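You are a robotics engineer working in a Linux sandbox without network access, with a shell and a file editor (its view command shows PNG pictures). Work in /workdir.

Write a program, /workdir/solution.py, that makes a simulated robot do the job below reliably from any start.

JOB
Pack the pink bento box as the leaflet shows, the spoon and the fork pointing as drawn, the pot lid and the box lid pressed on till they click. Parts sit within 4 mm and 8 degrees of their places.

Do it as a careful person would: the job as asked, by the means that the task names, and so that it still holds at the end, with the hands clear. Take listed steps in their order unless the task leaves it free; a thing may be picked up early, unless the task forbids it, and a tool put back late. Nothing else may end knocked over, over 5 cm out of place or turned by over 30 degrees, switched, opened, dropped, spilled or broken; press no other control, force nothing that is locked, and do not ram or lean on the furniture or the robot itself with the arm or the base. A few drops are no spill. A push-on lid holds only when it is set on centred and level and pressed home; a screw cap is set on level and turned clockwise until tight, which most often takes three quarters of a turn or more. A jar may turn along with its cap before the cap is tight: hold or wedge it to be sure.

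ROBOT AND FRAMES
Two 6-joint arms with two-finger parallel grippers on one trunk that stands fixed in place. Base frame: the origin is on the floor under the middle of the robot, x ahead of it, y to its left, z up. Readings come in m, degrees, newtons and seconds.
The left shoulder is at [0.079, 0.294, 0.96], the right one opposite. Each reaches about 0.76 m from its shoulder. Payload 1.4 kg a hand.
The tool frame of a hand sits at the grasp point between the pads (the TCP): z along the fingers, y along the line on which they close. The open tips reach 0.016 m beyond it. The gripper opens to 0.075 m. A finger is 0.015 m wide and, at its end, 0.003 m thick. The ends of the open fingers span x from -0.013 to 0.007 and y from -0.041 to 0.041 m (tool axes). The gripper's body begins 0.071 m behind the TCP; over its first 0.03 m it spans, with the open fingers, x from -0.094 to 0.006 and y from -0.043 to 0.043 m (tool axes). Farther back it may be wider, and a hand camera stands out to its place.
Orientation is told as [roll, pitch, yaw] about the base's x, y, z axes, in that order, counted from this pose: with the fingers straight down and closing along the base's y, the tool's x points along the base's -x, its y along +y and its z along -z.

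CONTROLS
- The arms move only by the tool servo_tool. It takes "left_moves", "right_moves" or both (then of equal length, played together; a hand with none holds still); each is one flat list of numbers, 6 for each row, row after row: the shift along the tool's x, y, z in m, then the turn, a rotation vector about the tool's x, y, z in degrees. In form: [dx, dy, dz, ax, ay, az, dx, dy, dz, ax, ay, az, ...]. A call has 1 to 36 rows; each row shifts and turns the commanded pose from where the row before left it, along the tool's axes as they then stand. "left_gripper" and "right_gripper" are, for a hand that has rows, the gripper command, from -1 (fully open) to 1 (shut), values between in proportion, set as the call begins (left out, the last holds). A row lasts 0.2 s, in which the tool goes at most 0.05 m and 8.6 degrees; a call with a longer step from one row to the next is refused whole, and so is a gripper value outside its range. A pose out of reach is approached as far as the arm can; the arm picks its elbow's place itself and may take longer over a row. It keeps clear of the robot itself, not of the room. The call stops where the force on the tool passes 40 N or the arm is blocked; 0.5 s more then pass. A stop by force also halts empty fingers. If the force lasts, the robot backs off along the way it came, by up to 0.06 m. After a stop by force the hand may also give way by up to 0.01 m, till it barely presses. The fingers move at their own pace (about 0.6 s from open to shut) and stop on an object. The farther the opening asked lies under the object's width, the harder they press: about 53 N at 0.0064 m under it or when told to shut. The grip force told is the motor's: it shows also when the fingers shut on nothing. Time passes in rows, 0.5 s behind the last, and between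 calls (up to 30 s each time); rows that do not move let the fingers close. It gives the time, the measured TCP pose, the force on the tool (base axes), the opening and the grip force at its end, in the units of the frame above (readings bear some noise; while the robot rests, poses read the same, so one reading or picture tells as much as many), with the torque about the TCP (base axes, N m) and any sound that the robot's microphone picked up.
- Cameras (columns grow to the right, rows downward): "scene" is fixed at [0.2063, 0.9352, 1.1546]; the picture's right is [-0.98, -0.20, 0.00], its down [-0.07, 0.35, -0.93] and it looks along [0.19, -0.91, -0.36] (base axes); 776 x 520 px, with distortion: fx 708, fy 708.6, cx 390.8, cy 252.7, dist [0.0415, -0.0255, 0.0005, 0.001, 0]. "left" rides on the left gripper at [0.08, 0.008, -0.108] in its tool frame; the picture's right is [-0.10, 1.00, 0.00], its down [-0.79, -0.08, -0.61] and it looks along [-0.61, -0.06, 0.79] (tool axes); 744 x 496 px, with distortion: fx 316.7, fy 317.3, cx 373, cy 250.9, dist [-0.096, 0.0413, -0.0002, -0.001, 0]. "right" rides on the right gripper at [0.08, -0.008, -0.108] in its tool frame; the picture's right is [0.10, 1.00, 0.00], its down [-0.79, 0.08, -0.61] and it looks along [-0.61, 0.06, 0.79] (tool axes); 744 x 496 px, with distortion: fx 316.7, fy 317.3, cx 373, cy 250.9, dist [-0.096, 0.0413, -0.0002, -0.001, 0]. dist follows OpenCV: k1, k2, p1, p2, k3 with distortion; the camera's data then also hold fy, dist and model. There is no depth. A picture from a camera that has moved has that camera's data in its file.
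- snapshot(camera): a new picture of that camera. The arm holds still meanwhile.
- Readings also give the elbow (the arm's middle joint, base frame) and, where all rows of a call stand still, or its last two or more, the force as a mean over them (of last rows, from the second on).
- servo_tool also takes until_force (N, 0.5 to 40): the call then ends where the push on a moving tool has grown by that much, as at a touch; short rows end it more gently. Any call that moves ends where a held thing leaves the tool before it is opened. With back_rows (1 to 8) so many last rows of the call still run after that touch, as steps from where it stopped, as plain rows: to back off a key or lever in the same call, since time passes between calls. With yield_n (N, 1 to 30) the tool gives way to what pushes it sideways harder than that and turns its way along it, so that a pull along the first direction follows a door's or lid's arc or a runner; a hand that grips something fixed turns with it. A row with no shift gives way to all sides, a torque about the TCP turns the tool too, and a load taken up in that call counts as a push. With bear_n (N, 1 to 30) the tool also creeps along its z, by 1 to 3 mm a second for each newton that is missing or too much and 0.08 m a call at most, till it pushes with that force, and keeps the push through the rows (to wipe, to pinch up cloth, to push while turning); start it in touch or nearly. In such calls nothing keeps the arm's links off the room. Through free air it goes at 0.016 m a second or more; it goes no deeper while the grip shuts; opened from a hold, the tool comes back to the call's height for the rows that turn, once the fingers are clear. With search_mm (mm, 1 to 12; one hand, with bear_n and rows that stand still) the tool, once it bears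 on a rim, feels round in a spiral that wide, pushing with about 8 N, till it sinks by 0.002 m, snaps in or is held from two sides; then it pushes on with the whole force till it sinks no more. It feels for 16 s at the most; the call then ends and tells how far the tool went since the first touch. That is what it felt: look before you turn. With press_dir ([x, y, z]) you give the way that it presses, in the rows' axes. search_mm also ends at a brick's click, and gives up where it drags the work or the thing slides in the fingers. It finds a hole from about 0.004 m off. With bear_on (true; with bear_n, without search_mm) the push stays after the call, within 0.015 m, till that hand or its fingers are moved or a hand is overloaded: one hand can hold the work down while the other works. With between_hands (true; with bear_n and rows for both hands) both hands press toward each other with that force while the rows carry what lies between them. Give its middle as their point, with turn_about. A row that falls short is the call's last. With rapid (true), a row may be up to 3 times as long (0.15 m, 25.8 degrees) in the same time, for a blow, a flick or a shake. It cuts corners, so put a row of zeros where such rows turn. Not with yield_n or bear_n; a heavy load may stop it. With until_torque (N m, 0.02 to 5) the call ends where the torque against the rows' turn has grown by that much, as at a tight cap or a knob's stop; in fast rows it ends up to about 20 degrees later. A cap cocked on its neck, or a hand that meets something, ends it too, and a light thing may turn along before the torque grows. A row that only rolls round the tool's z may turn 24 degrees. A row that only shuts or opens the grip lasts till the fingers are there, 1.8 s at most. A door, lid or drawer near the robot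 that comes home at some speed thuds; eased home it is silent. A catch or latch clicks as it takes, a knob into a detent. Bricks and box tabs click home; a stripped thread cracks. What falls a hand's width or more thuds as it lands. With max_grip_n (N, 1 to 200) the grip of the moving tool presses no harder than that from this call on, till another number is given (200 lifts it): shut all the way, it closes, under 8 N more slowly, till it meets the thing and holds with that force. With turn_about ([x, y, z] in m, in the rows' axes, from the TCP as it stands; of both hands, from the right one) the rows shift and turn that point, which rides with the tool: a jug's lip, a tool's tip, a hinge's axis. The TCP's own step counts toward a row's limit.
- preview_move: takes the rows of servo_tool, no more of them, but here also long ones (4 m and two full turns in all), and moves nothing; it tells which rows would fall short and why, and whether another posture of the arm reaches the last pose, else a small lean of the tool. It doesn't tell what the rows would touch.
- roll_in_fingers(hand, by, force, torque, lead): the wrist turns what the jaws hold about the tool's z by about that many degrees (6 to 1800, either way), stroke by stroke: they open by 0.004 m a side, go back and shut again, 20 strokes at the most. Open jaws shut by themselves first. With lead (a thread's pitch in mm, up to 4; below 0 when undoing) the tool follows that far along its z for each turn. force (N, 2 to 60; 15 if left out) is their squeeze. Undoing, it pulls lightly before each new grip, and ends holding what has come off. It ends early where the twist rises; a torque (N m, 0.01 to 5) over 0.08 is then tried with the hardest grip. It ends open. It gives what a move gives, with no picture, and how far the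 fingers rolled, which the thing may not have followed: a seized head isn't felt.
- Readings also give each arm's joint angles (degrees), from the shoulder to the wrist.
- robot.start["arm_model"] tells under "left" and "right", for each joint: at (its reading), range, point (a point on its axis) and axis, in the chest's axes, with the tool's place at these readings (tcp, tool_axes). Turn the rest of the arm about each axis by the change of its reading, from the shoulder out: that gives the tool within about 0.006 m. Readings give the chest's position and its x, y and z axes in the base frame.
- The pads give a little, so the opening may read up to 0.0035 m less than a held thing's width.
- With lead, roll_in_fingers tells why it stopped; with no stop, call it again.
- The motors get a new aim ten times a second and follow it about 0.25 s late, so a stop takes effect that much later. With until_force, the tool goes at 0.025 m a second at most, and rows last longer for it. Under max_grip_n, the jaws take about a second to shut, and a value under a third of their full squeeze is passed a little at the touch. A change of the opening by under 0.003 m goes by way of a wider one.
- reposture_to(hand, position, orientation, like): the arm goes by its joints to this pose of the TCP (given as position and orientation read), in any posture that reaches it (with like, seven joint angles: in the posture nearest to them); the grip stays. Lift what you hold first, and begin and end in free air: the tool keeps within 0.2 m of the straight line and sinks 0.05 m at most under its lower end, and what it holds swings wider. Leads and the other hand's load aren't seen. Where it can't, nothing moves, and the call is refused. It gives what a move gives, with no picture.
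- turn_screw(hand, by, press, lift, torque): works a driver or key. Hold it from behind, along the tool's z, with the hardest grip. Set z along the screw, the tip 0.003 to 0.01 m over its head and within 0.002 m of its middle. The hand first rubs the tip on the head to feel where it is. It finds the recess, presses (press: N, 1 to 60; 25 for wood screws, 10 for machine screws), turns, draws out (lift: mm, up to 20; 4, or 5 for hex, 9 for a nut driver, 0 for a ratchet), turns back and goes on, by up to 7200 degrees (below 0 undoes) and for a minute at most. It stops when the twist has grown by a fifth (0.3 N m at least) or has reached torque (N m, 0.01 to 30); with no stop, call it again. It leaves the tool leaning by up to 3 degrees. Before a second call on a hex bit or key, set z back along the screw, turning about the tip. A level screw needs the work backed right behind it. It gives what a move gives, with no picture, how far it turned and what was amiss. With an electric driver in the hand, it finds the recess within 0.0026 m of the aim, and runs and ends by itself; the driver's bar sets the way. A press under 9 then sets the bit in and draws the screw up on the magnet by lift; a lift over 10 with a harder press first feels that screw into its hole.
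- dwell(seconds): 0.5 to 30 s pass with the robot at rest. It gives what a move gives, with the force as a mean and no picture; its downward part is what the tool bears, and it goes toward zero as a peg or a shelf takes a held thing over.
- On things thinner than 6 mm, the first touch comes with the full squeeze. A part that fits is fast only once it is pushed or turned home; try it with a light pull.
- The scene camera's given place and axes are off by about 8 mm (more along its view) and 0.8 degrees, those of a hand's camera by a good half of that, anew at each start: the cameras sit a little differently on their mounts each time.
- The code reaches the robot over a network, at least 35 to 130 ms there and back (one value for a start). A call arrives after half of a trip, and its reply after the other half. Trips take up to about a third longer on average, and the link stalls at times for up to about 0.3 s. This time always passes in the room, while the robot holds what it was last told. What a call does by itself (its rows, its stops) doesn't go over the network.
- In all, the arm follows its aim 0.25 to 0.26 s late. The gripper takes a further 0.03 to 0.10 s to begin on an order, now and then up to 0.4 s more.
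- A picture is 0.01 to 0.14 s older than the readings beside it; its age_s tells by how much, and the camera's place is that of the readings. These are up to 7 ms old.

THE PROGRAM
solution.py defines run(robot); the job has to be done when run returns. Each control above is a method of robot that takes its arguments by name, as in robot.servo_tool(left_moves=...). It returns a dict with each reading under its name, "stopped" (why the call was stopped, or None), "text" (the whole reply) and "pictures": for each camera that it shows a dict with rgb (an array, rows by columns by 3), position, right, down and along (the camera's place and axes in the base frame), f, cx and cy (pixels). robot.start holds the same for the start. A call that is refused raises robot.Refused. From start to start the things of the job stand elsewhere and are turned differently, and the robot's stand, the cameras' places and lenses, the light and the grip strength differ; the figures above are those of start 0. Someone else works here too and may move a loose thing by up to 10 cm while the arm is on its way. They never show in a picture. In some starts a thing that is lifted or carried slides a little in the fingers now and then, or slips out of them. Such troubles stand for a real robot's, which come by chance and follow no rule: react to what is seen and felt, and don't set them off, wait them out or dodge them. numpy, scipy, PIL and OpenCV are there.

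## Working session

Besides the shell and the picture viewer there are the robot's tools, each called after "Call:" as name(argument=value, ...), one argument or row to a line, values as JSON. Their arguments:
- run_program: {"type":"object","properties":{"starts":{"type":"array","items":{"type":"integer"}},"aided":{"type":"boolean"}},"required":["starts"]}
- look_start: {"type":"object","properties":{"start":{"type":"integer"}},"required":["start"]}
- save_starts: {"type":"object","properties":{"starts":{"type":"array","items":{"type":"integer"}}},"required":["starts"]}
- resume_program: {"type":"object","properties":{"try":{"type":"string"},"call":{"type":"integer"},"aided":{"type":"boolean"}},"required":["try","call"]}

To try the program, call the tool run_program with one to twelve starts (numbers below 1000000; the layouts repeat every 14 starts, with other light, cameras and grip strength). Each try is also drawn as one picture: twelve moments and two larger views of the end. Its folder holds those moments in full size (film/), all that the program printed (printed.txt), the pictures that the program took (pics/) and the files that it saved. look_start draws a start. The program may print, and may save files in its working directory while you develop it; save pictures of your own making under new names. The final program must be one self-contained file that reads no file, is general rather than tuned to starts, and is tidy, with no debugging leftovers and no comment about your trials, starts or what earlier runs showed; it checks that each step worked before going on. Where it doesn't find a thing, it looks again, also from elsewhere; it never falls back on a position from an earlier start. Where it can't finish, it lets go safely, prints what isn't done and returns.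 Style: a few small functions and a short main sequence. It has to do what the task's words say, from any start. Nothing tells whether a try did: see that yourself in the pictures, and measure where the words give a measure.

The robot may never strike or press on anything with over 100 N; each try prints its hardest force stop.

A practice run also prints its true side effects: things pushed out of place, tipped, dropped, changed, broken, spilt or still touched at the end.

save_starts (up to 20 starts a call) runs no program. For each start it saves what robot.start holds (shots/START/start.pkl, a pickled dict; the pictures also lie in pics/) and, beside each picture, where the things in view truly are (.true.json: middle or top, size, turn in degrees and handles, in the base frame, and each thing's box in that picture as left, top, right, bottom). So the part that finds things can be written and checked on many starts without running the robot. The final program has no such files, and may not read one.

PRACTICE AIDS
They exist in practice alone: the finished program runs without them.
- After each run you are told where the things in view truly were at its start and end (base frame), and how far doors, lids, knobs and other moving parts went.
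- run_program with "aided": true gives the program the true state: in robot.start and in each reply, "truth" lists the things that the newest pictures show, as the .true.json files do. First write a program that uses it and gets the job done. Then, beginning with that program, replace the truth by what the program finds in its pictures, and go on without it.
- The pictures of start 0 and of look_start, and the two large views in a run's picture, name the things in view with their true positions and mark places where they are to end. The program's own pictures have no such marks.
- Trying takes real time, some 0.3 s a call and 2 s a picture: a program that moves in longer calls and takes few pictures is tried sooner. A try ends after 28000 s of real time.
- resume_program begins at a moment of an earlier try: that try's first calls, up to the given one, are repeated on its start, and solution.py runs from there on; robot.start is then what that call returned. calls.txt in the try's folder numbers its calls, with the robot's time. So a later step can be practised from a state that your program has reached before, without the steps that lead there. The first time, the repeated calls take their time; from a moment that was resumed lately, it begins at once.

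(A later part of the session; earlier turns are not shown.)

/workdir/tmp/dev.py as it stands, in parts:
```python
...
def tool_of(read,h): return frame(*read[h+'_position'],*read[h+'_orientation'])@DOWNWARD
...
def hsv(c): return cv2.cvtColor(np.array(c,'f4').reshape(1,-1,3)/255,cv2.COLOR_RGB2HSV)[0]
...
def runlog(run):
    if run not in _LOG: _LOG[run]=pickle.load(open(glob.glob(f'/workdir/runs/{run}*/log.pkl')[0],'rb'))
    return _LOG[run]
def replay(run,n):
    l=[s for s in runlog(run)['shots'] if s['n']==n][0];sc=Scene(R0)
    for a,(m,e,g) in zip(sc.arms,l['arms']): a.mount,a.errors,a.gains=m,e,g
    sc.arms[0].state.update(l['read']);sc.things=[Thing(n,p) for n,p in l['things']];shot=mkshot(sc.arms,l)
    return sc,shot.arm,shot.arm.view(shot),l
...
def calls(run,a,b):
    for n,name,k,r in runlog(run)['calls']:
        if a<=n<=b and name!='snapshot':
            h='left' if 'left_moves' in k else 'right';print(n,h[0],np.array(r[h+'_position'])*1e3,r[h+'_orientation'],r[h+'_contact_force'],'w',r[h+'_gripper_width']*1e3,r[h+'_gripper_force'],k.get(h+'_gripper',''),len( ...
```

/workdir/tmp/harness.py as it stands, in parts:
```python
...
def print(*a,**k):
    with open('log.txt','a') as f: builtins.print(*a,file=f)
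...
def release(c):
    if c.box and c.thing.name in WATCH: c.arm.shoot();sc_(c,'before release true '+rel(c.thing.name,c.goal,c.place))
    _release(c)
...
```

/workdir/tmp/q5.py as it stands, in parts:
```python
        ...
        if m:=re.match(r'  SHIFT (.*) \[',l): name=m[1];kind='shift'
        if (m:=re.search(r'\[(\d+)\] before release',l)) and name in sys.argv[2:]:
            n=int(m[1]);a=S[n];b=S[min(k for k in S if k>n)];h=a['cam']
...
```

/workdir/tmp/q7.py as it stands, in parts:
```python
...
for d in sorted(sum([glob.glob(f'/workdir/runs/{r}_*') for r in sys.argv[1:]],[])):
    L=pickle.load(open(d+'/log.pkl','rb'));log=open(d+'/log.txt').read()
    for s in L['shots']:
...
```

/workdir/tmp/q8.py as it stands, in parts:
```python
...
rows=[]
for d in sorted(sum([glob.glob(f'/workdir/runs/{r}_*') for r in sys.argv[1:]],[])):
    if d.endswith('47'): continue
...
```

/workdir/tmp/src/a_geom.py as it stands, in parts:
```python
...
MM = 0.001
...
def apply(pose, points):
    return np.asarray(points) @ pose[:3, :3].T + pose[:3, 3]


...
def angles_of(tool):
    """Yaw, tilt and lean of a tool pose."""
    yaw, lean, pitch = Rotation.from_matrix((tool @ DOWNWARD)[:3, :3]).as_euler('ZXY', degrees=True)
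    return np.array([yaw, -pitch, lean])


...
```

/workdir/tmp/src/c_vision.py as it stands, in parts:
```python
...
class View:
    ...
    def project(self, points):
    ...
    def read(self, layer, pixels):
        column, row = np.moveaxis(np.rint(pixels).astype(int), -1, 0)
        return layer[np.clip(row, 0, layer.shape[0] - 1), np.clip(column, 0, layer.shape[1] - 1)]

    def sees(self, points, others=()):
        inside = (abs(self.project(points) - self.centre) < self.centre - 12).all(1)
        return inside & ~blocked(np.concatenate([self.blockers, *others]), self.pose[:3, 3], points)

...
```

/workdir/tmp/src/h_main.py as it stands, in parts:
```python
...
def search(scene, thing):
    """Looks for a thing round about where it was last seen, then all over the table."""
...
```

View /workdir/tmp/m0.png

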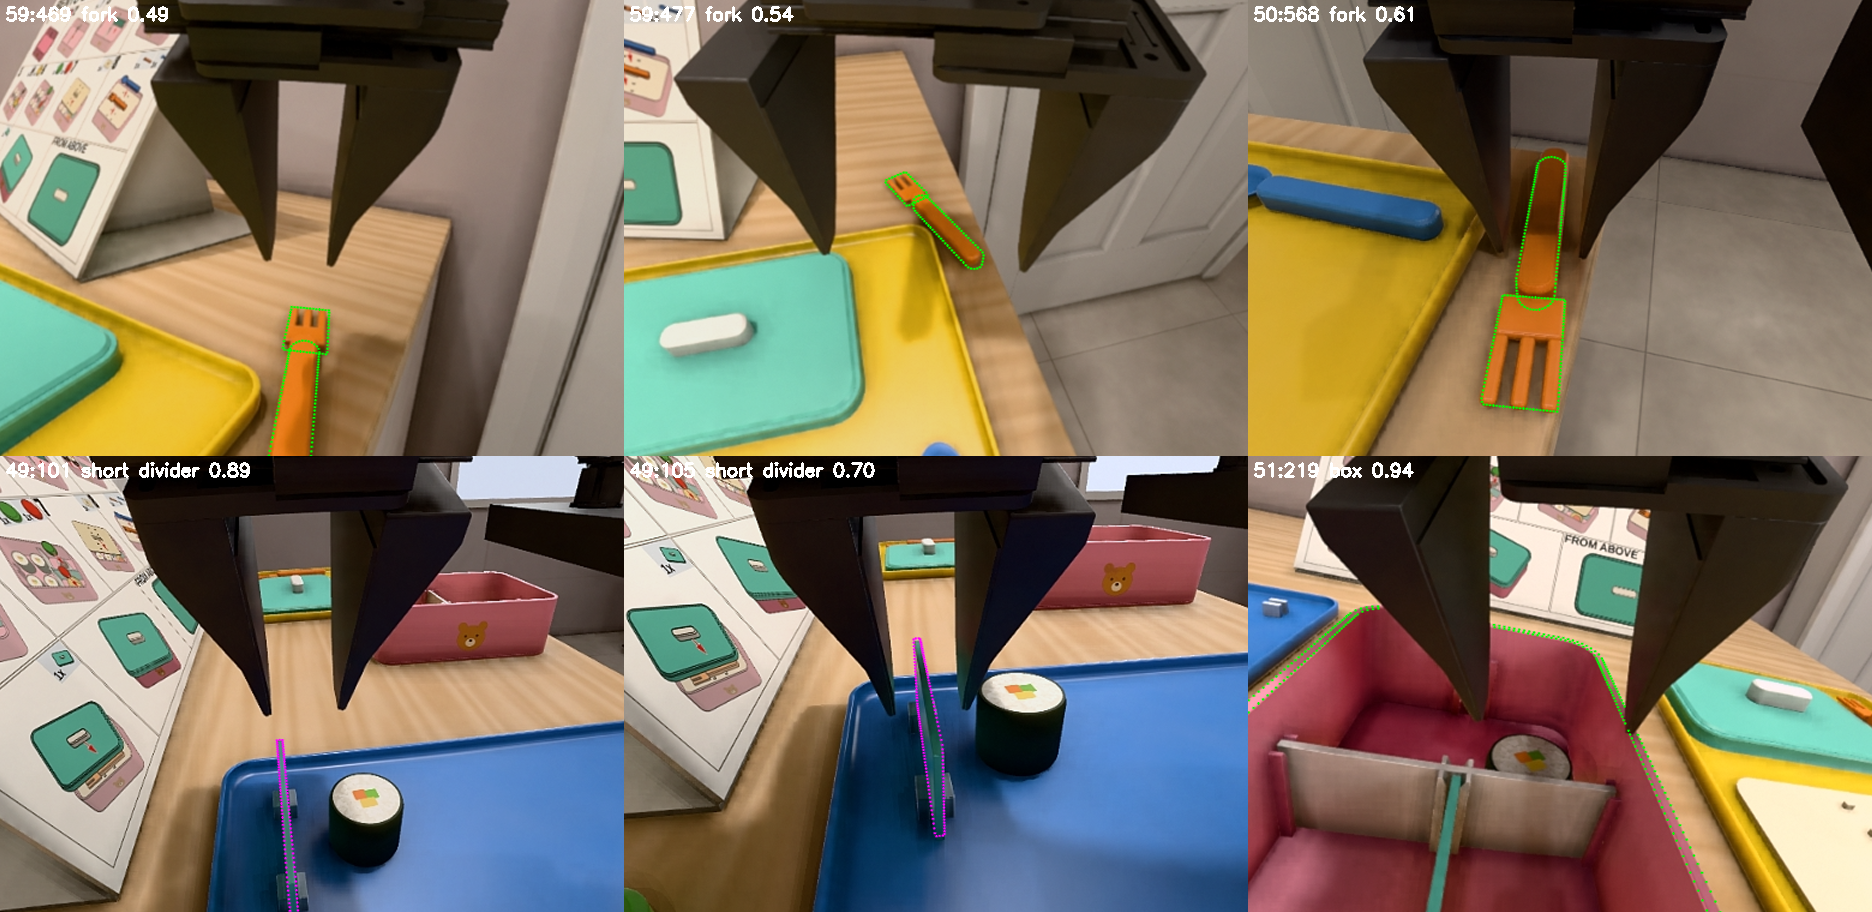

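```bash
cd /workdir/tmp && cat > q10.py <<'E'
from dev import *
import re
for d in sorted(sum([glob.glob(f'/workdir/runs/{r}_*') for r in sys.argv[1:]],[])):
    if d.endswith('47'): continue
    run=d.split('/')[-1];L=open(d+'/log.txt').read().split('\n');last=None
    for i,l in enumerate(L):
        if 'INSPECT' in l: last=l
        if l.startswith('  SHIFT'):
            name=l[8:].split(' [')[0];miss=l[l.index('['):]
            j=next(k for k in range(i,len(L)) if 'INSPECT' in L[k])
            A,B=[x.split('INSPECT ')[1][2:].split('; ') for x in (last,L[j])]
            k=[k for k,a in enumerate(A) if a.startswith(name) and (miss in a or name=='cup')]
            if not k: continue
            k=k[0];body=L[i:j];g=[x for x in body if 'gripped' in x];lk=[x for x in body if ' look ' in x];br=[x for x in body if 'before release' in x]
            n=int(re.search(r'\[(\d+)\]',g[0]).group(1)) if g else 0
            st=[c for c in runlog(run)['calls'] if c[0]==n];h=st and ('left' if 'left_moves' in st[0][2] else 'right')
            f=lambda a:a.split(' ',len(name.split())+1)[-1].replace(' 0.0]',']')
            print(run[-2:],n,name,h and h[0],h and angles_of(tool_of(st[0][3],h)).round().astype(int),f(A[k]),'->',f(B[k]) if k<len(B) else '?','slid',g and g[0].split('slid [')[1].split()[0:3:2],'look',lk and lk[0].split('look ')[1][:4],lk and lk[0].split('[')[2].split()[0:3:2],'rel',br and br[0].split('true ')[1].split(' yaw')[0])
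E
OMP_NUM_THREADS=1 python q10.py 026 029 | tr -d "',"; cat > q11.py <<'E'
from dev import *
for d in sorted(glob.glob('/workdir/runs/02[69]_*')):
    run=d.split('/')[-1];F=[];W=[]
    for l in runlog(run)['shots']:
        T=[t for t in l['truth'] or [] if 'fork' in t['name']]
        if not T or not any(x[0]=='fork' for x in l.get('fits',[])) or l.get('carry') or 'packed' in l: continue
        sc,a,v,l=replay(run,l['n']);f=max([x for x in l['fits'] if x[0]=='fork'],key=lambda x:x[2][1])[2]
        P=apply(f[0],[(x*MM,y*MM,11*MM) for x in range(-10,50,4) for y in(-3,0,3)]);Q=apply(f[0],[(x*MM,y*MM,0) for x in range(-10,50,4) for y in(-11,11)])
        F+=list(v.read(v.rgb,v.project(P[v.sees(P)])));W+=list(v.read(v.rgb,v.project(Q[v.sees(Q)])))
        if len(F)>90: break
    if F: print(run[-2:],'fork',np.percentile(hsv(F),[10,50,90],0).T.round(2).tolist(),'round',np.percentile(hsv(W),[10,50,90],0).T.round(2).tolist())
E
OMP_NUM_THREADS=1 python q11.py | sed -E 's/([0-9]\.[0-9]{2})[0-9]+/\1/g'
```

```text
42 284 roll r [-10  31  -5] [1.2 -3.3]=[1.2 -3.2] -> [1.3 0.8]=[2.3 0.7] slid [-0.2 0.5] look 0.45 [-0.9 -0.9] rel [1.3 -0.2 5.6]
43 306 roll l [38 43 -2] [-1.0 -3.7]=[-0.6 -2.6] -> [-2.3 -1.5]=[-2.1 -1.7] slid [1.7 6.6] look 0.34 [0.0 -0.0] rel [-2.1 -1.7 4.2]
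43 421 roll l [ 7 36  5] [-2.9 -1.7]=[-1.1 -1.7] -> [1.9 -1.9]=[3.9 -1.6] slid [0.7 0.3] look 0.29 [0.0 -0.0] rel [3.9 -1.6 2.1]
44 473 fork r [ 1 14  1] [3.0 1.9]=[4.0 1.8 0.5] -> [0.9 0.3]=[1.0 -0.1 0.5] slid [-0.1 -0.8] look 0.73 [-1.3 1.2] rel []
46 389 roll l [-2 17 -9] [3.0 0.1]=[2.8 0.7] -> [3.5 1.2]=[3.9 1.6] slid [-0.6 0.9] look 0.33 [0.0 -0.0] rel [2.9 1.7 4.6]
42 fork [[25.77, 28.15, 29.09], [0.79, 0.91, 0.96], [0.54, 0.77, 0.91]] round [[42.4, 44.91, 45.78], [0.82, 0.9, 0.98], [0.47, 0.75, 0.79]]
43 fork [[28.54, 29.32, 29.94], [0.9, 0.96, 0.97], [0.46, 0.52, 0.83]] round [[38.77, 44.07, 45.92], [0.88, 0.95, 0.99], [0.4, 0.61, 0.71]]
44 fork [[26.86, 28.39, 29.09], [0.84, 0.92, 0.97], [0.51, 0.73, 0.95]] round [[44.19, 45.05, 45.83], [0.78, 0.88, 0.99], [0.44, 0.71, 0.78]]
46 fork [[28.13, 28.97, 29.63], [0.91, 0.94, 0.96], [0.42, 0.7, 0.75]] round [[29.05, 32.36, 46.12], [0.5, 0.76, 0.98], [0.29, 0.42, 0.6]]
48 fork [[28.08, 28.92, 29.57], [0.87, 0.93, 0.97], [0.51, 0.78, 0.95]] round [[31.12, 32.25, 33.65], [0.47, 0.57, 0.8], [0.31, 0.49, 0.59]]
49 fork [[28.81, 29.58, 30.28], [0.89, 0.95, 0.98], [0.48, 0.73, 0.96]] round [[40.63, 44.01, 45.56], [0.87, 0.94, 1.0], [0.41, 0.7, 0.77]]
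50 fork [[26.91, 27.82, 28.77], [0.88, 0.91, 0.98], [0.33, 0.69, 0.85]] round [[28.91, 30.86, 45.14], [0.48, 0.88, 0.97], [0.19, 0.43, 0.63]]
51 fork [[28.68, 29.74, 30.34], [0.88, 0.95, 0.98], [0.49, 0.69, 0.95]] round [[41.5, 44.73, 46.42], [0.87, 0.95, 0.99], [0.43, 0.71, 0.76]]
52 fork [[26.45, 28.19, 29.03], [0.79, 0.92, 0.95], [0.54, 0.77, 1.0]] round [[38.15, 43.63, 45.08], [0.86, 0.97, 0.99], [0.48, 0.64, 0.89]]
53 fork [[27.47, 28.9, 29.44], [0.86, 0.95, 0.97], [0.55, 0.64, 0.93]] round [[41.7, 44.47, 45.5], [0.85, 0.91, 0.99], [0.46, 0.7, 0.77]]
54 fork [[28.0, 29.06, 29.85], [0.91, 0.96, 0.98], [0.41, 0.54, 0.73]] round [[39.97, 44.3, 45.48], [0.9, 0.97, 1.0], [0.32, 0.48, 0.59]]
55 fork [[27.88, 28.99, 29.58], [0.88, 0.95, 0.98], [0.39, 0.56, 0.78]] round [[38.97, 43.98, 45.99], [0.88, 0.95, 1.0], [0.33, 0.59, 0.63]]
59 fork [[27.8, 29.33, 29.83], [0.88, 0.94, 0.96], [0.53, 0.66, 0.92]] round [[29.15, 32.32, 35.23], [0.54, 0.73, 0.9], [0.35, 0.47, 0.64]]
61 fork [[28.46, 29.51, 30.14], [0.88, 0.95, 0.98], [0.53, 0.68, 0.89]] round [[44.07, 45.38, 46.37], [0.89, 0.96, 0.99], [0.45, 0.6, 0.74]]Traceback (most recent call last):
  File "/workdir/tmp/q10.py", line 15, in <module>
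    n=int(re.search(r'\[(\d+)\]',g[0]).group(1)) if g else 0
          ^^^^^^^^^^^^^^^^^^^^^^^^^^^^^^^^^^
AttributeError: 'NoneType' object has no attribute 'group'
```

```bash
cd /workdir/tmp; wc -l src/*; cat src/b_shapes.py; cat src/g_skills.py
```

```text
  128 src/a_geom.py
   59 src/b2_arm.py
  114 src/b_shapes.py
  182 src/c_vision.py
  167 src/d_arm.py
  114 src/e2_scene.py
   80 src/e_scene.py
  132 src/f_plan.py
  349 src/g_skills.py
  174 src/h_main.py
 1499 total


# ---------------------------------------------------------------- the things

ANY = (-999, 999)
COLOURS = {  # ranges of hue (degrees), saturation and value
    'pink': ((-45, 12), (0.14, 9), (0.15, 9)),
    'teal': ((60, 196), (0.15, 9), (0.12, 9)),
    'blue': ((170, 250), (0.18, 9), (0.08, 9)),
    'green': ((52, 190), (0.3, 9), (0.07, 9)),
    'yellow': ((33, 64), (0.58, 9), (0.12, 9)),
    'lemon': ((37, 64), (0.62, 9), (0.12, 9)),
    'orange': ((17, 35), (0.68, 9), (0.2, 9)),
    'red': ((-30, 20), (0.62, 9), (0.12, 9)),
    'wood': ((16, 42), (0.2, 0.65), (0.3, 9)),
    'cream': (ANY, (-9, 0.4), (0.2, 9)),
    'pale': (ANY, (-9, 0.36), (0.16, 9)),
    'white': (ANY, (-9, 0.3), (0.22, 9)),
    'dark': (ANY, ANY, (-9, 0.32)),
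    'black': (ANY, ANY, (-9, 0.2)),
    'any': (ANY, ANY, ANY),
}
WOOD = np.array([1.0, 0.797, 0.58])

# An edge is the 'outline' of a convex body, a given 'border' of a coloured patch,
# or the 'rim' or 'inner' edge of the top of a wall.
Edge = namedtuple('Edge', 'kind colour corners')
# size and corner radius in mm; period: the turn in degrees after which it looks the same
Kind = namedtuple('Kind', 'size corner period colours edges')


def body(colour, *rings):
    return Edge('outline', colour, np.vstack(rings))


def prism(colour, length, width, radius, low, high, x=0.0, bevel=0.0):
    return body(colour, *[ring(length - 2 * cut, width - 2 * cut, radius - cut, z, x) for cut, z in
                          ((bevel, low), (0, low + bevel), (0, high - bevel), (bevel, high))])


def handle(colour):
    return prism(colour, 86, 14, 7, 0, 11.6, x=18.3, bevel=1.5)


SHEET = frame(x=-0.1255, roll=63) @ frame(y=0.1485)  # the leaflet's face, from under its last drawing
KINDS = {
    'box': Kind((176, 116, 58), 18, 180, ['pink'], [
        body('pink', ring(173, 113, 16.5, 0), ring(176, 116, 18, 1.5), ring(176, 116, 18, 58)),
        Edge('rim', 'pink', ring(176, 116, 18, 58)), Edge('inner', 'pink', ring(170, 110, 15, 58))]),
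    'long divider': Kind((109, 11, 36), 0, 180, ['white'], [prism('white', 109, 3, 0, 0, 36)]),
    'short divider': Kind((82, 3, 36), 0, 180, ['teal'], [prism('teal', 82, 3, 0, 0, 36)]),
    'roll': Kind((34, 34, 28), 17, 0, ['black', 'white'], [
        prism('black', 34, 34, 17, 0, 28, bevel=0.5), Edge('border', 'white', disc(31, 28))]),
    'pot': Kind((32, 32, 21), 16, 0, ['white', 'black'], [
        prism('pale', 31.6, 31.6, 15.8, 0, 21, bevel=0.6), Edge('inner', 'pale', disc(26, 21)), Edge('inner', 'any', disc(31.2, 20.8))]),
    'cup': Kind((44, 44, 22), 22, 0, ['lemon'], [
        body('lemon', disc(35, 0), disc(43, 22)), Edge('inner', 'lemon', disc(39, 22))]),
    'pot lid': Kind((34, 34, 16), 17, 0, ['green'], [
        body('green', disc(23, 0), disc(33, 6), disc(33, 13.5), disc(29, 15.5))]),
    'tomato': Kind((27, 27, 24), 13.5, 0, ['red'], [
        body('red', *[disc(26.6 * np.cos(a), 12 + 12.3 * np.sin(a)) for a in np.radians(np.arange(-75, 76, 15))])]),
    'deck': Kind((168, 108, 17), 14, 180, ['cream'], [body('cream', ring(168, 108, 14, 3))]),
    'fork': Kind((122, 22, 12), 7, 360, ['orange'], [handle('orange'), prism('orange', 37, 22, 0, 4.5, 8, x=-42.5)]),
    'spoon': Kind((123, 26, 12), 7, 360, ['blue'], [
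        handle('blue'), body('blue', disc(25.5, 7.5) * [1.45, 1, 1] - [43 * MM, 0, 0])]),
    'lid': Kind((185, 125, 27), 22, 180, ['teal'], [
        body('teal', ring(184, 124, 22, 0), ring(184, 124, 22, 8.5), ring(176, 116, 18, 12.5)),
        body('white', ring(52, 16, 8, 12.5), ring(52, 16, 8, 25.3), ring(49, 13, 6.5, 26.8))]),
    'blue tray': Kind((260, 300, 14), 17, 180, ['blue'], [prism('blue', 260, 300, 17, 0, 13, bevel=1.5)]),
    'yellow tray': Kind((260, 300, 12), 17, 180, ['yellow'], [prism('yellow', 260, 300, 17, 0, 11.5, bevel=1.5)]),
    'leaflet': Kind((101, 32, 72), 0, 360, ['teal'], [body('teal', apply(SHEET, ring(101, 69.5, 12, 0, 125.5, -102)))]),
}
SOLIDS = {name: [block(*kind.size[:2], kind.corner, 0, kind.size[2])] for name, kind in KINDS.items()} | {
    'box': walls(176, 116, 18, 3, 58),
    'long divider': [block(109, 3, 0, 0, 36), block(8, 11, 0, 0, 36)],
    'cup': walls(44, 44, 22, 2, 22),
    'deck': [block(168, 108, 14, 0, 3), block(44, 6, 0, 0, 17),
             *[block(4, 3, 0, 0, 9, x, y) for x, y in product((-16, 16), (-39.5, -20.5, 20.5, 39.5))]],
    'fork': [block(86, 14, 7, 0, 12, x=18.3), block(37, 22, 0, 0, 8, x=-42.5)],
    'spoon': [block(86, 14, 7, 0, 12, x=18.3), block(37, 26, 12, 0, 8, x=-43)],
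    'lid': [block(184, 124, 22, 0, 12.5), block(52, 16, 8, 0, 27)],
    'blue tray': walls(260, 300, 17, 5, 13) + [block(12, 12, 0, 0, 14, x * side, 115 * side)
                                               for x, side in product((-86, -16, 45, 94), (1, -1))],
    'yellow tray': walls(260, 300, 17, 5, 12),
    'leaflet': [block(420, 297, 0, -120, 0) @ inv(SHEET)],
}


class Thing:
    """A thing and its pose. What rests in the box moves with the box."""

    def __init__(self, name, pose):
        self.name, self.kind, self.box, self.place = name, KINDS[name], None, pose
        self.tried = []  # the tool poses at which a hand has reached for it
        self.shifts = 0

    @property
    def pose(self):
        return self.box.pose @ self.place if self.box else self.place

    @pose.setter
    def pose(self, pose):
        self.place = inv(self.box.pose) @ pose if self.box else pose

    def rest_in(self, box):
        self.box, self.pose = box, self.pose

    def solids(self):
        return np.array(SOLIDS[self.name]) @ inv(self.pose)

    def corners(self):
        if self.name == 'leaflet':
            return apply(self.pose @ SHEET, ring(430, 300, 0, 0))
        return apply(self.pose, np.vstack([edge.corners for edge in self.kind.edges]))


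# ---------------------------------------------------------------- looking and picking up

PADS = frame(z=0.008)


def refit(scene, view, thing, covariance, guess=None, reach=12):
    guess = thing.pose if guess is None else guess
    others = [scene.solids(guess[:3, 3], 0.15, thing)]
    return max((fit(view, thing.kind.edges, guess, covariance, span, others) for span in (reach, 6)), key=lambda f: f.score)


def like(pose, earlier, period):
    """Of the poses in which a thing looks the same, the one turned least from the earlier one."""
    turn = wrap(yaw_of(earlier) - yaw_of(pose))
    return pose @ frame(yaw=period * round(turn / period) if period else turn)


def spot(scene, view, thing):
    """Finds a loose thing where it was last seen, or round about; tells whether it did."""
    loosely = prior = doubt(6, 2, 0.5, 4)
    reach, enough = (24, 0.15) if thing.kind.size[1] > 100 else (12, 0.25)
    if 'divider' in thing.name and abs(unit((inv(thing.pose) @ view.pose)[:3, 3])[1]) < 0.25:
        prior = loosely * np.diag([1e-4, 1, 1e-3, 1, 1e-2, 1])  # seen edge-on, it only shows how it lies across
    best = refit(scene, view, thing, prior, reach=reach)
    if best.score < 0.6 or best.seen < enough:
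        for leaflet in scene.named('leaflet'):
            view.hide(leaflet.corners())
        guesses = (guess for guess in candidates(view, thing.kind, thing.pose[:3, 3], 0.14) if scene.vacant(guess, thing))
        for found in [refit(scene, view, thing, loosely, guess) for guess in islice(guesses, 3)]:
            if (found.seen > 0.4 and abs(found.pose - thing.pose)[2, 3] < 6 * MM
                    and found.score > max(best.score * (best.seen > enough) + 0.1, 0.6)):
                best = found
    if best.score > 0.4 and best.seen > enough:
        thing.pose = like(best.pose, thing.pose, thing.kind.period)
        return True
    return False


def view_from_above(arm, point, height=0.135):
    arm.other.park()
    heading = np.degrees(np.arctan2(*(point - arm.base)[1::-1]))
    arm.travel(arm.drawn_in(frame(*point[:2], TABLE + height, yaw=heading) @ pointing(-0.04, 0, 0, 0, 5)), opening=OPEN)
    return arm.view()


def holds(way):
    return max(way.width - 6 * MM, 0.3 * way.width) < way.arm.opening < way.width + 1.2 * MM


def pick(scene, thing, way):
    """Grips the thing and gives its pose in the tool's frame. What lies in the box is found by way of the box."""
    arm, grasp, planned = way.arm, way.turn @ way.grasp, thing.pose
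    thing.tried.append(planned @ grasp)
    arm.other.park()
    if 'divider' in thing.name and not thing.box:
        sides = [raised(planned @ frame(y=y) @ grasp, HOVER + 0.02) for y in (0.09, -0.09)]
        arm.travel(min(sides, key=lambda tool: norm(tool[:3, 3] - arm.base)), opening=way.opening)
        spot(scene, arm.view(), thing)
        arm.follow(raised(planned @ grasp, HOVER))
    else:
        arm.travel(raised(planned @ grasp, HOVER), opening=way.opening)
    for heights, leeway in (((35, 20, 8), 0.02), ((3, 0), 0.008)):
        seen = spot(scene, arm.view(), thing.box or thing)
        if not seen or norm(step_of(inv(planned) @ thing.pose) / [leeway, leeway, 1, 1, 1, 0.3]) > 1:
            raise Trouble(f'the {thing.name} is not where it was')
        planned = thing.pose
        for height in heights:
            arm.follow(raised(planned @ grasp, height * MM), touching=height < 5)
    slid = step_of(inv(arm.pose) @ planned @ grasp) * [1, 0, 1, 0, 1, 0]
    arm.send([STILL] * 2, 0, max_grip_n=HOLDS[thing.name].force)
    if not holds(way):
        arm.send([STILL] * 2, way.opening)
        raise Trouble(f'the {thing.name} was not gripped')
    thing.rest_in(None)
    return motion(slid) @ inv(way.grasp)


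# ---------------------------------------------------------------- carrying

RIM = 0.058
NUDGES = (0, 1.3, -1.3, 2.6, -2.6, 0)  # the mm by which one attempt after the other aims aside
# How a thing may sit off in the fingers, and how many pixels that makes: as gripped, shifted, or turned
SLIDES = [(np.diag(np.r_[np.array([shift, 0.4, shift]) * MM, np.radians([0.4, turn, 0.4])] ** 2), reach)
          for shift, turn, reach in ((1.2, 1, 6), (5, 1, 24), (5, 10, 24))]


class Carry:
    """A thing on its way to a place, which is given in the frame of the box or else of the base.

    Offsets from the place are in mm and degrees, along and about the axes of that frame.
    """

    def __init__(self, scene, thing, way, place, box=None):
        self.scene, self.thing, self.way, self.arm, self.place, self.box = scene, thing, way, way.arm, place, box
        self.gripped = self.held = None
        self.nudge = 0

    @property
    def goal(self):
        return self.box.pose @ self.place if self.box else self.place

    @property
    def axes(self):
        axes = self.box.pose.copy() if self.box else np.eye(4)
        axes[:3, 3] = self.goal[:3, 3]
        return axes

    @property
    def offset(self):
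        step = step_of(inv(self.axes) @ self.arm.pose @ self.held @ inv(self.goal) @ self.axes)
        return np.r_[step[:3] / MM, np.degrees(step[3:])]

    def tool(self, x=0, y=0, z=0, **angles):
        return self.axes @ frame(x * MM, y * MM, z * MM, **angles) @ inv(self.axes) @ self.goal @ inv(self.held)

    def take(self):
        self.gripped = self.held = pick(self.scene, self.thing, self.way)

    def check(self, done):
        self.thing.pose = self.arm.pose @ self.held
        if not holds(self.way):
            raise Trouble(f'the {self.thing.name} slipped out')
        return done

    def lift(self):
        for height in (0.015, HOVER - 0.015):
            self.check(self.arm.follow(raised(self.arm.pose, height), stride=0.015))

    def go(self, touching=False, push=0, **offset):
        return self.check(self.arm.follow(self.tool(**offset), stride=0.015, touching=touching, push=push))

    def lower(self, *heights, **offset):
        for height in heights:
            self.go(z=height, **offset)
            if self.offset[2] > height + 6:
                raise Blocked(f'the {self.thing.name} has met something')

    def find_in_hand(self, view, margin):
        """A slide is believed if it fits better by the margin. Dividers are seen edge-on and show none."""
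        tool, in_pads = self.arm.pose, inv(PADS) @ self.gripped
        edges = [edge._replace(corners=apply(in_pads, edge.corners)) for edge in self.thing.kind.edges]
        others = [self.scene.solids(tool[:3, 3], 0.15, self.thing)]
        best = firm = None
        for prior, reach in SLIDES[:1] if 'divider' in self.thing.name else SLIDES:
            found = fit(view, edges, tool @ PADS, prior, reach, others)
            firm = firm or found
            if not best or found.score > max(best.score + margin, 0.45):
                best = found
        if best.score > 0.4:
            self.held = inv(tool) @ best.pose @ in_pads
        if best is not firm:
            self.gripped = self.held
        self.thing.pose = tool @ self.held

    def look(self, first=False):
        """Measures how the thing sits in the hand, and where the box is."""
        view = self.arm.view()
        self.find_in_hand(view, 0.12 if first else 0.22)
        if self.box and not first:
            found = refit(self.scene, view, self.box, doubt(2, 1.5, 0.5, 1))
            if found.seen < 0.15:
                return
            if found.score > 0.4:
                self.box.pose = found.pose
                return
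        if self.box and not spot(self.scene, view, self.box):
            raise Blocked('the box is not where it was')

    def arrive(self, **offset):
        self.lift()
        offset.setdefault('z', (RIM - self.place[2, 3]) / MM + 15 if self.box else 30)
        self.check(self.arm.travel(self.tool(**offset)))
        self.look(first=True)
        return offset['z']

    def release(self):
        self.arm.follow(self.arm.pose, touching=True)
        self.thing.pose, self.held = levelled(self.goal), None
        self.thing.rest_in(self.box)
        self.arm.send([STILL] * 2, self.way.width + HOLDS[self.thing.name].let_go * MM)
        self.arm.follow(self.arm.pose @ frame(z=-0.02), stride=0.01)
        self.arm.follow(raised(self.arm.pose, HOVER - 0.015))

    def deliver(self, set_down):
        for self.nudge in NUDGES:
            try:
                return set_down(self)
            except Blocked as trouble:
                print(f'Trying again: {trouble}.')
        raise Trouble(f'the {self.thing.name} does not get to its place')

    def give_up(self):
        """Frees the hand; what it still holds is set down where there is room."""
        if self.held is not None and holds(self.way):
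            near = self.thing.pose[:3, 3] + 0.12 * unit(self.arm.base - self.thing.pose[:3, 3])
            self.box, self.place = None, free_pose(self.scene, self.thing, [yaw_of(self.thing.pose)], near[:2])
            with suppress(Trouble):
                return self.deliver(lay)
            return self.release()
        self.arm.follow(raised(self.arm.pose, HOVER))


# ---------------------------------------------------------------- setting down

def settle(carry, height=2):
    """Lets go once the thing is right over its place; lifts it a little where it seems to drag."""
    for leeway, lift in ((1, 0), (1.2, 0), (1.3, 4), (1.5, 0), (1.8, 4), (2, 0)):
        if lift:
            carry.go(z=height + lift)
        carry.go(touching=True, z=height)
        if norm(carry.offset[:2]) < leeway and carry.offset[2] < height + 1.5:
            break
    carry.release()


def lay(carry, aside=0):
    height = carry.arrive(x=aside)
    carry.lower(*np.linspace(height - 5, 25, 3), x=aside)
    carry.look()
    carry.lower(19, x=aside / 2)
    carry.lower(13, 8)
    settle(carry)


def lay_roll(carry):
    """On the way down it keeps away from the wall or divider beside its place."""
    lay(carry, 3 if carry.place[0, 3] < -0.043 else -3)


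def lay_in_cup(carry):
    carry.place[:2, 3] = (carry.place + carry.scene.named('cup')[0].place)[:2, 3] / 2
    lay(carry)


def slot(carry, across, height, guided=True):
    """Feels a thing in between ribs or pegs of this height.

    Across them lies the box's x (0) or y (1). Lengthwise, the walls may guide it.
    """
    def aim(sideways):
        return dict(zip('xy', np.where(np.arange(2) == across, sideways, carry.offset[:2] * guided)))

    carry.go(z=height + 11, **aim(0))
    carry.look()
    line = aim(carry.nudge)
    carry.lower(height + 7, height + 4, **line)
    for z in np.arange(height - 8, -3, -10):
        carry.go(touching=True, z=z, **line)
        if carry.offset[2] > z + 6:
            break
        line = aim(carry.offset[across])
    carry.look()
    if carry.offset[2] > height / 2.6 + 1 or abs(carry.offset[across]) > 3.5:
        raise Blocked(f'the {carry.thing.name} does not slip in')
    carry.go(touching=True, z=-3, **aim(carry.offset[across]))
    carry.release()


def slot_long(carry):
    """It goes in askew, so that the walls centre it as it is turned straight."""
    height = carry.arrive(yaw=28)
    carry.lower(height - 5, height - 11, 46, yaw=28)
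    carry.go(touching=True, z=45, yaw=12)
    carry.go(touching=True, z=45)
    slot(carry, 0, 35)


def slot_short(carry):
    """It is first brought against the end wall."""
    height = carry.arrive(x=-9)
    carry.lower(height - 5, height - 11, 46, x=-9)
    carry.go(touching=True, z=46, x=-1)
    carry.go(touching=True, z=46, x=4.5)
    slot(carry, 1, 35)


def lay_cutlery(carry):
    height = carry.arrive()
    carry.go(z=height - 6)
    slot(carry, 1, 5.5, guided=False)


def clicked(arm):
    return any(sound in arm.state['text'] for sound in ('click', 'snap'))


def press_home(carry, forces):
    for force in forces:
        carry.go(push=force, **dict(zip('xyz', carry.offset)))
        if clicked(carry.arm):
            return True
    return False


def cap_pot(carry):
    """Presses the lid on where the pot stands, then brings both to their place."""
    pot = carry.scene.named('pot')[0]
    carry.place[:2, 3] = pot.place[:2, 3]
    height = carry.arrive()
    carry.lower(height - 5, 25)
    carry.look()
    aim = dict(zip('xy', 1.5 * carry.nudge * unit((inv(carry.axes) @ carry.arm.pose)[:2, 0])))
    carry.lower(18, 13, 8, **aim)
    carry.go(touching=True, z=0, **aim)
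    if not press_home(carry, (5, 9, 14)):
        raise Blocked('the pot lid does not click')
    carry.place[:2, 3] = carry.scene.packed[pot][:2, 3]
    settle(carry, carry.offset[2] + 2)


def hook_in(carry, height, side):
    """Brings one corner in first, from inside (1) or outside (-1) the wall, and lays the rest level against it."""
    x, y = np.sign(apply(inv(carry.axes), carry.arm.base)[:2])

    def stage(z, shift, tilt, touching=True):
        carry.go(touching, x=x * side * shift, y=y * side * shift, z=z, roll=-y * 7 * tilt, pitch=x * 5 * tilt)

    stage(height + 25, -3.5, 1, False)
    stage(height + 17, -3.5, 1, False)
    stage(height + 4, -3.5, 1)
    stage(height + 3, 3, 1)
    stage(height - 3, 4.5, 0.5)
    stage(height - 9, 6, 0)


def arrive_beside(carry, height):
    """A wide thing hides the box from above, so the box is looked at from beside it."""
    carry.arrive(y=125 * np.sign(apply(inv(carry.axes), carry.arm.base)[1]), z=height)
    carry.go(z=height)
    carry.look()


def nest_deck(carry):
    arrive_beside(carry, 49)
    hook_in(carry, 18, 1)
    carry.go(touching=True, z=-3, **dict(zip('xy', carry.offset)))
    if carry.offset[2] > 7:
        raise Blocked('the deck does not go in')
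    carry.release()


def close_box(carry):
    arrive_beside(carry, 40)
    hook_in(carry, 9, -1)
    if not press_home(carry, (5, 12, 20, 28)):
        raise Blocked('the lid does not click')
    carry.release()
```

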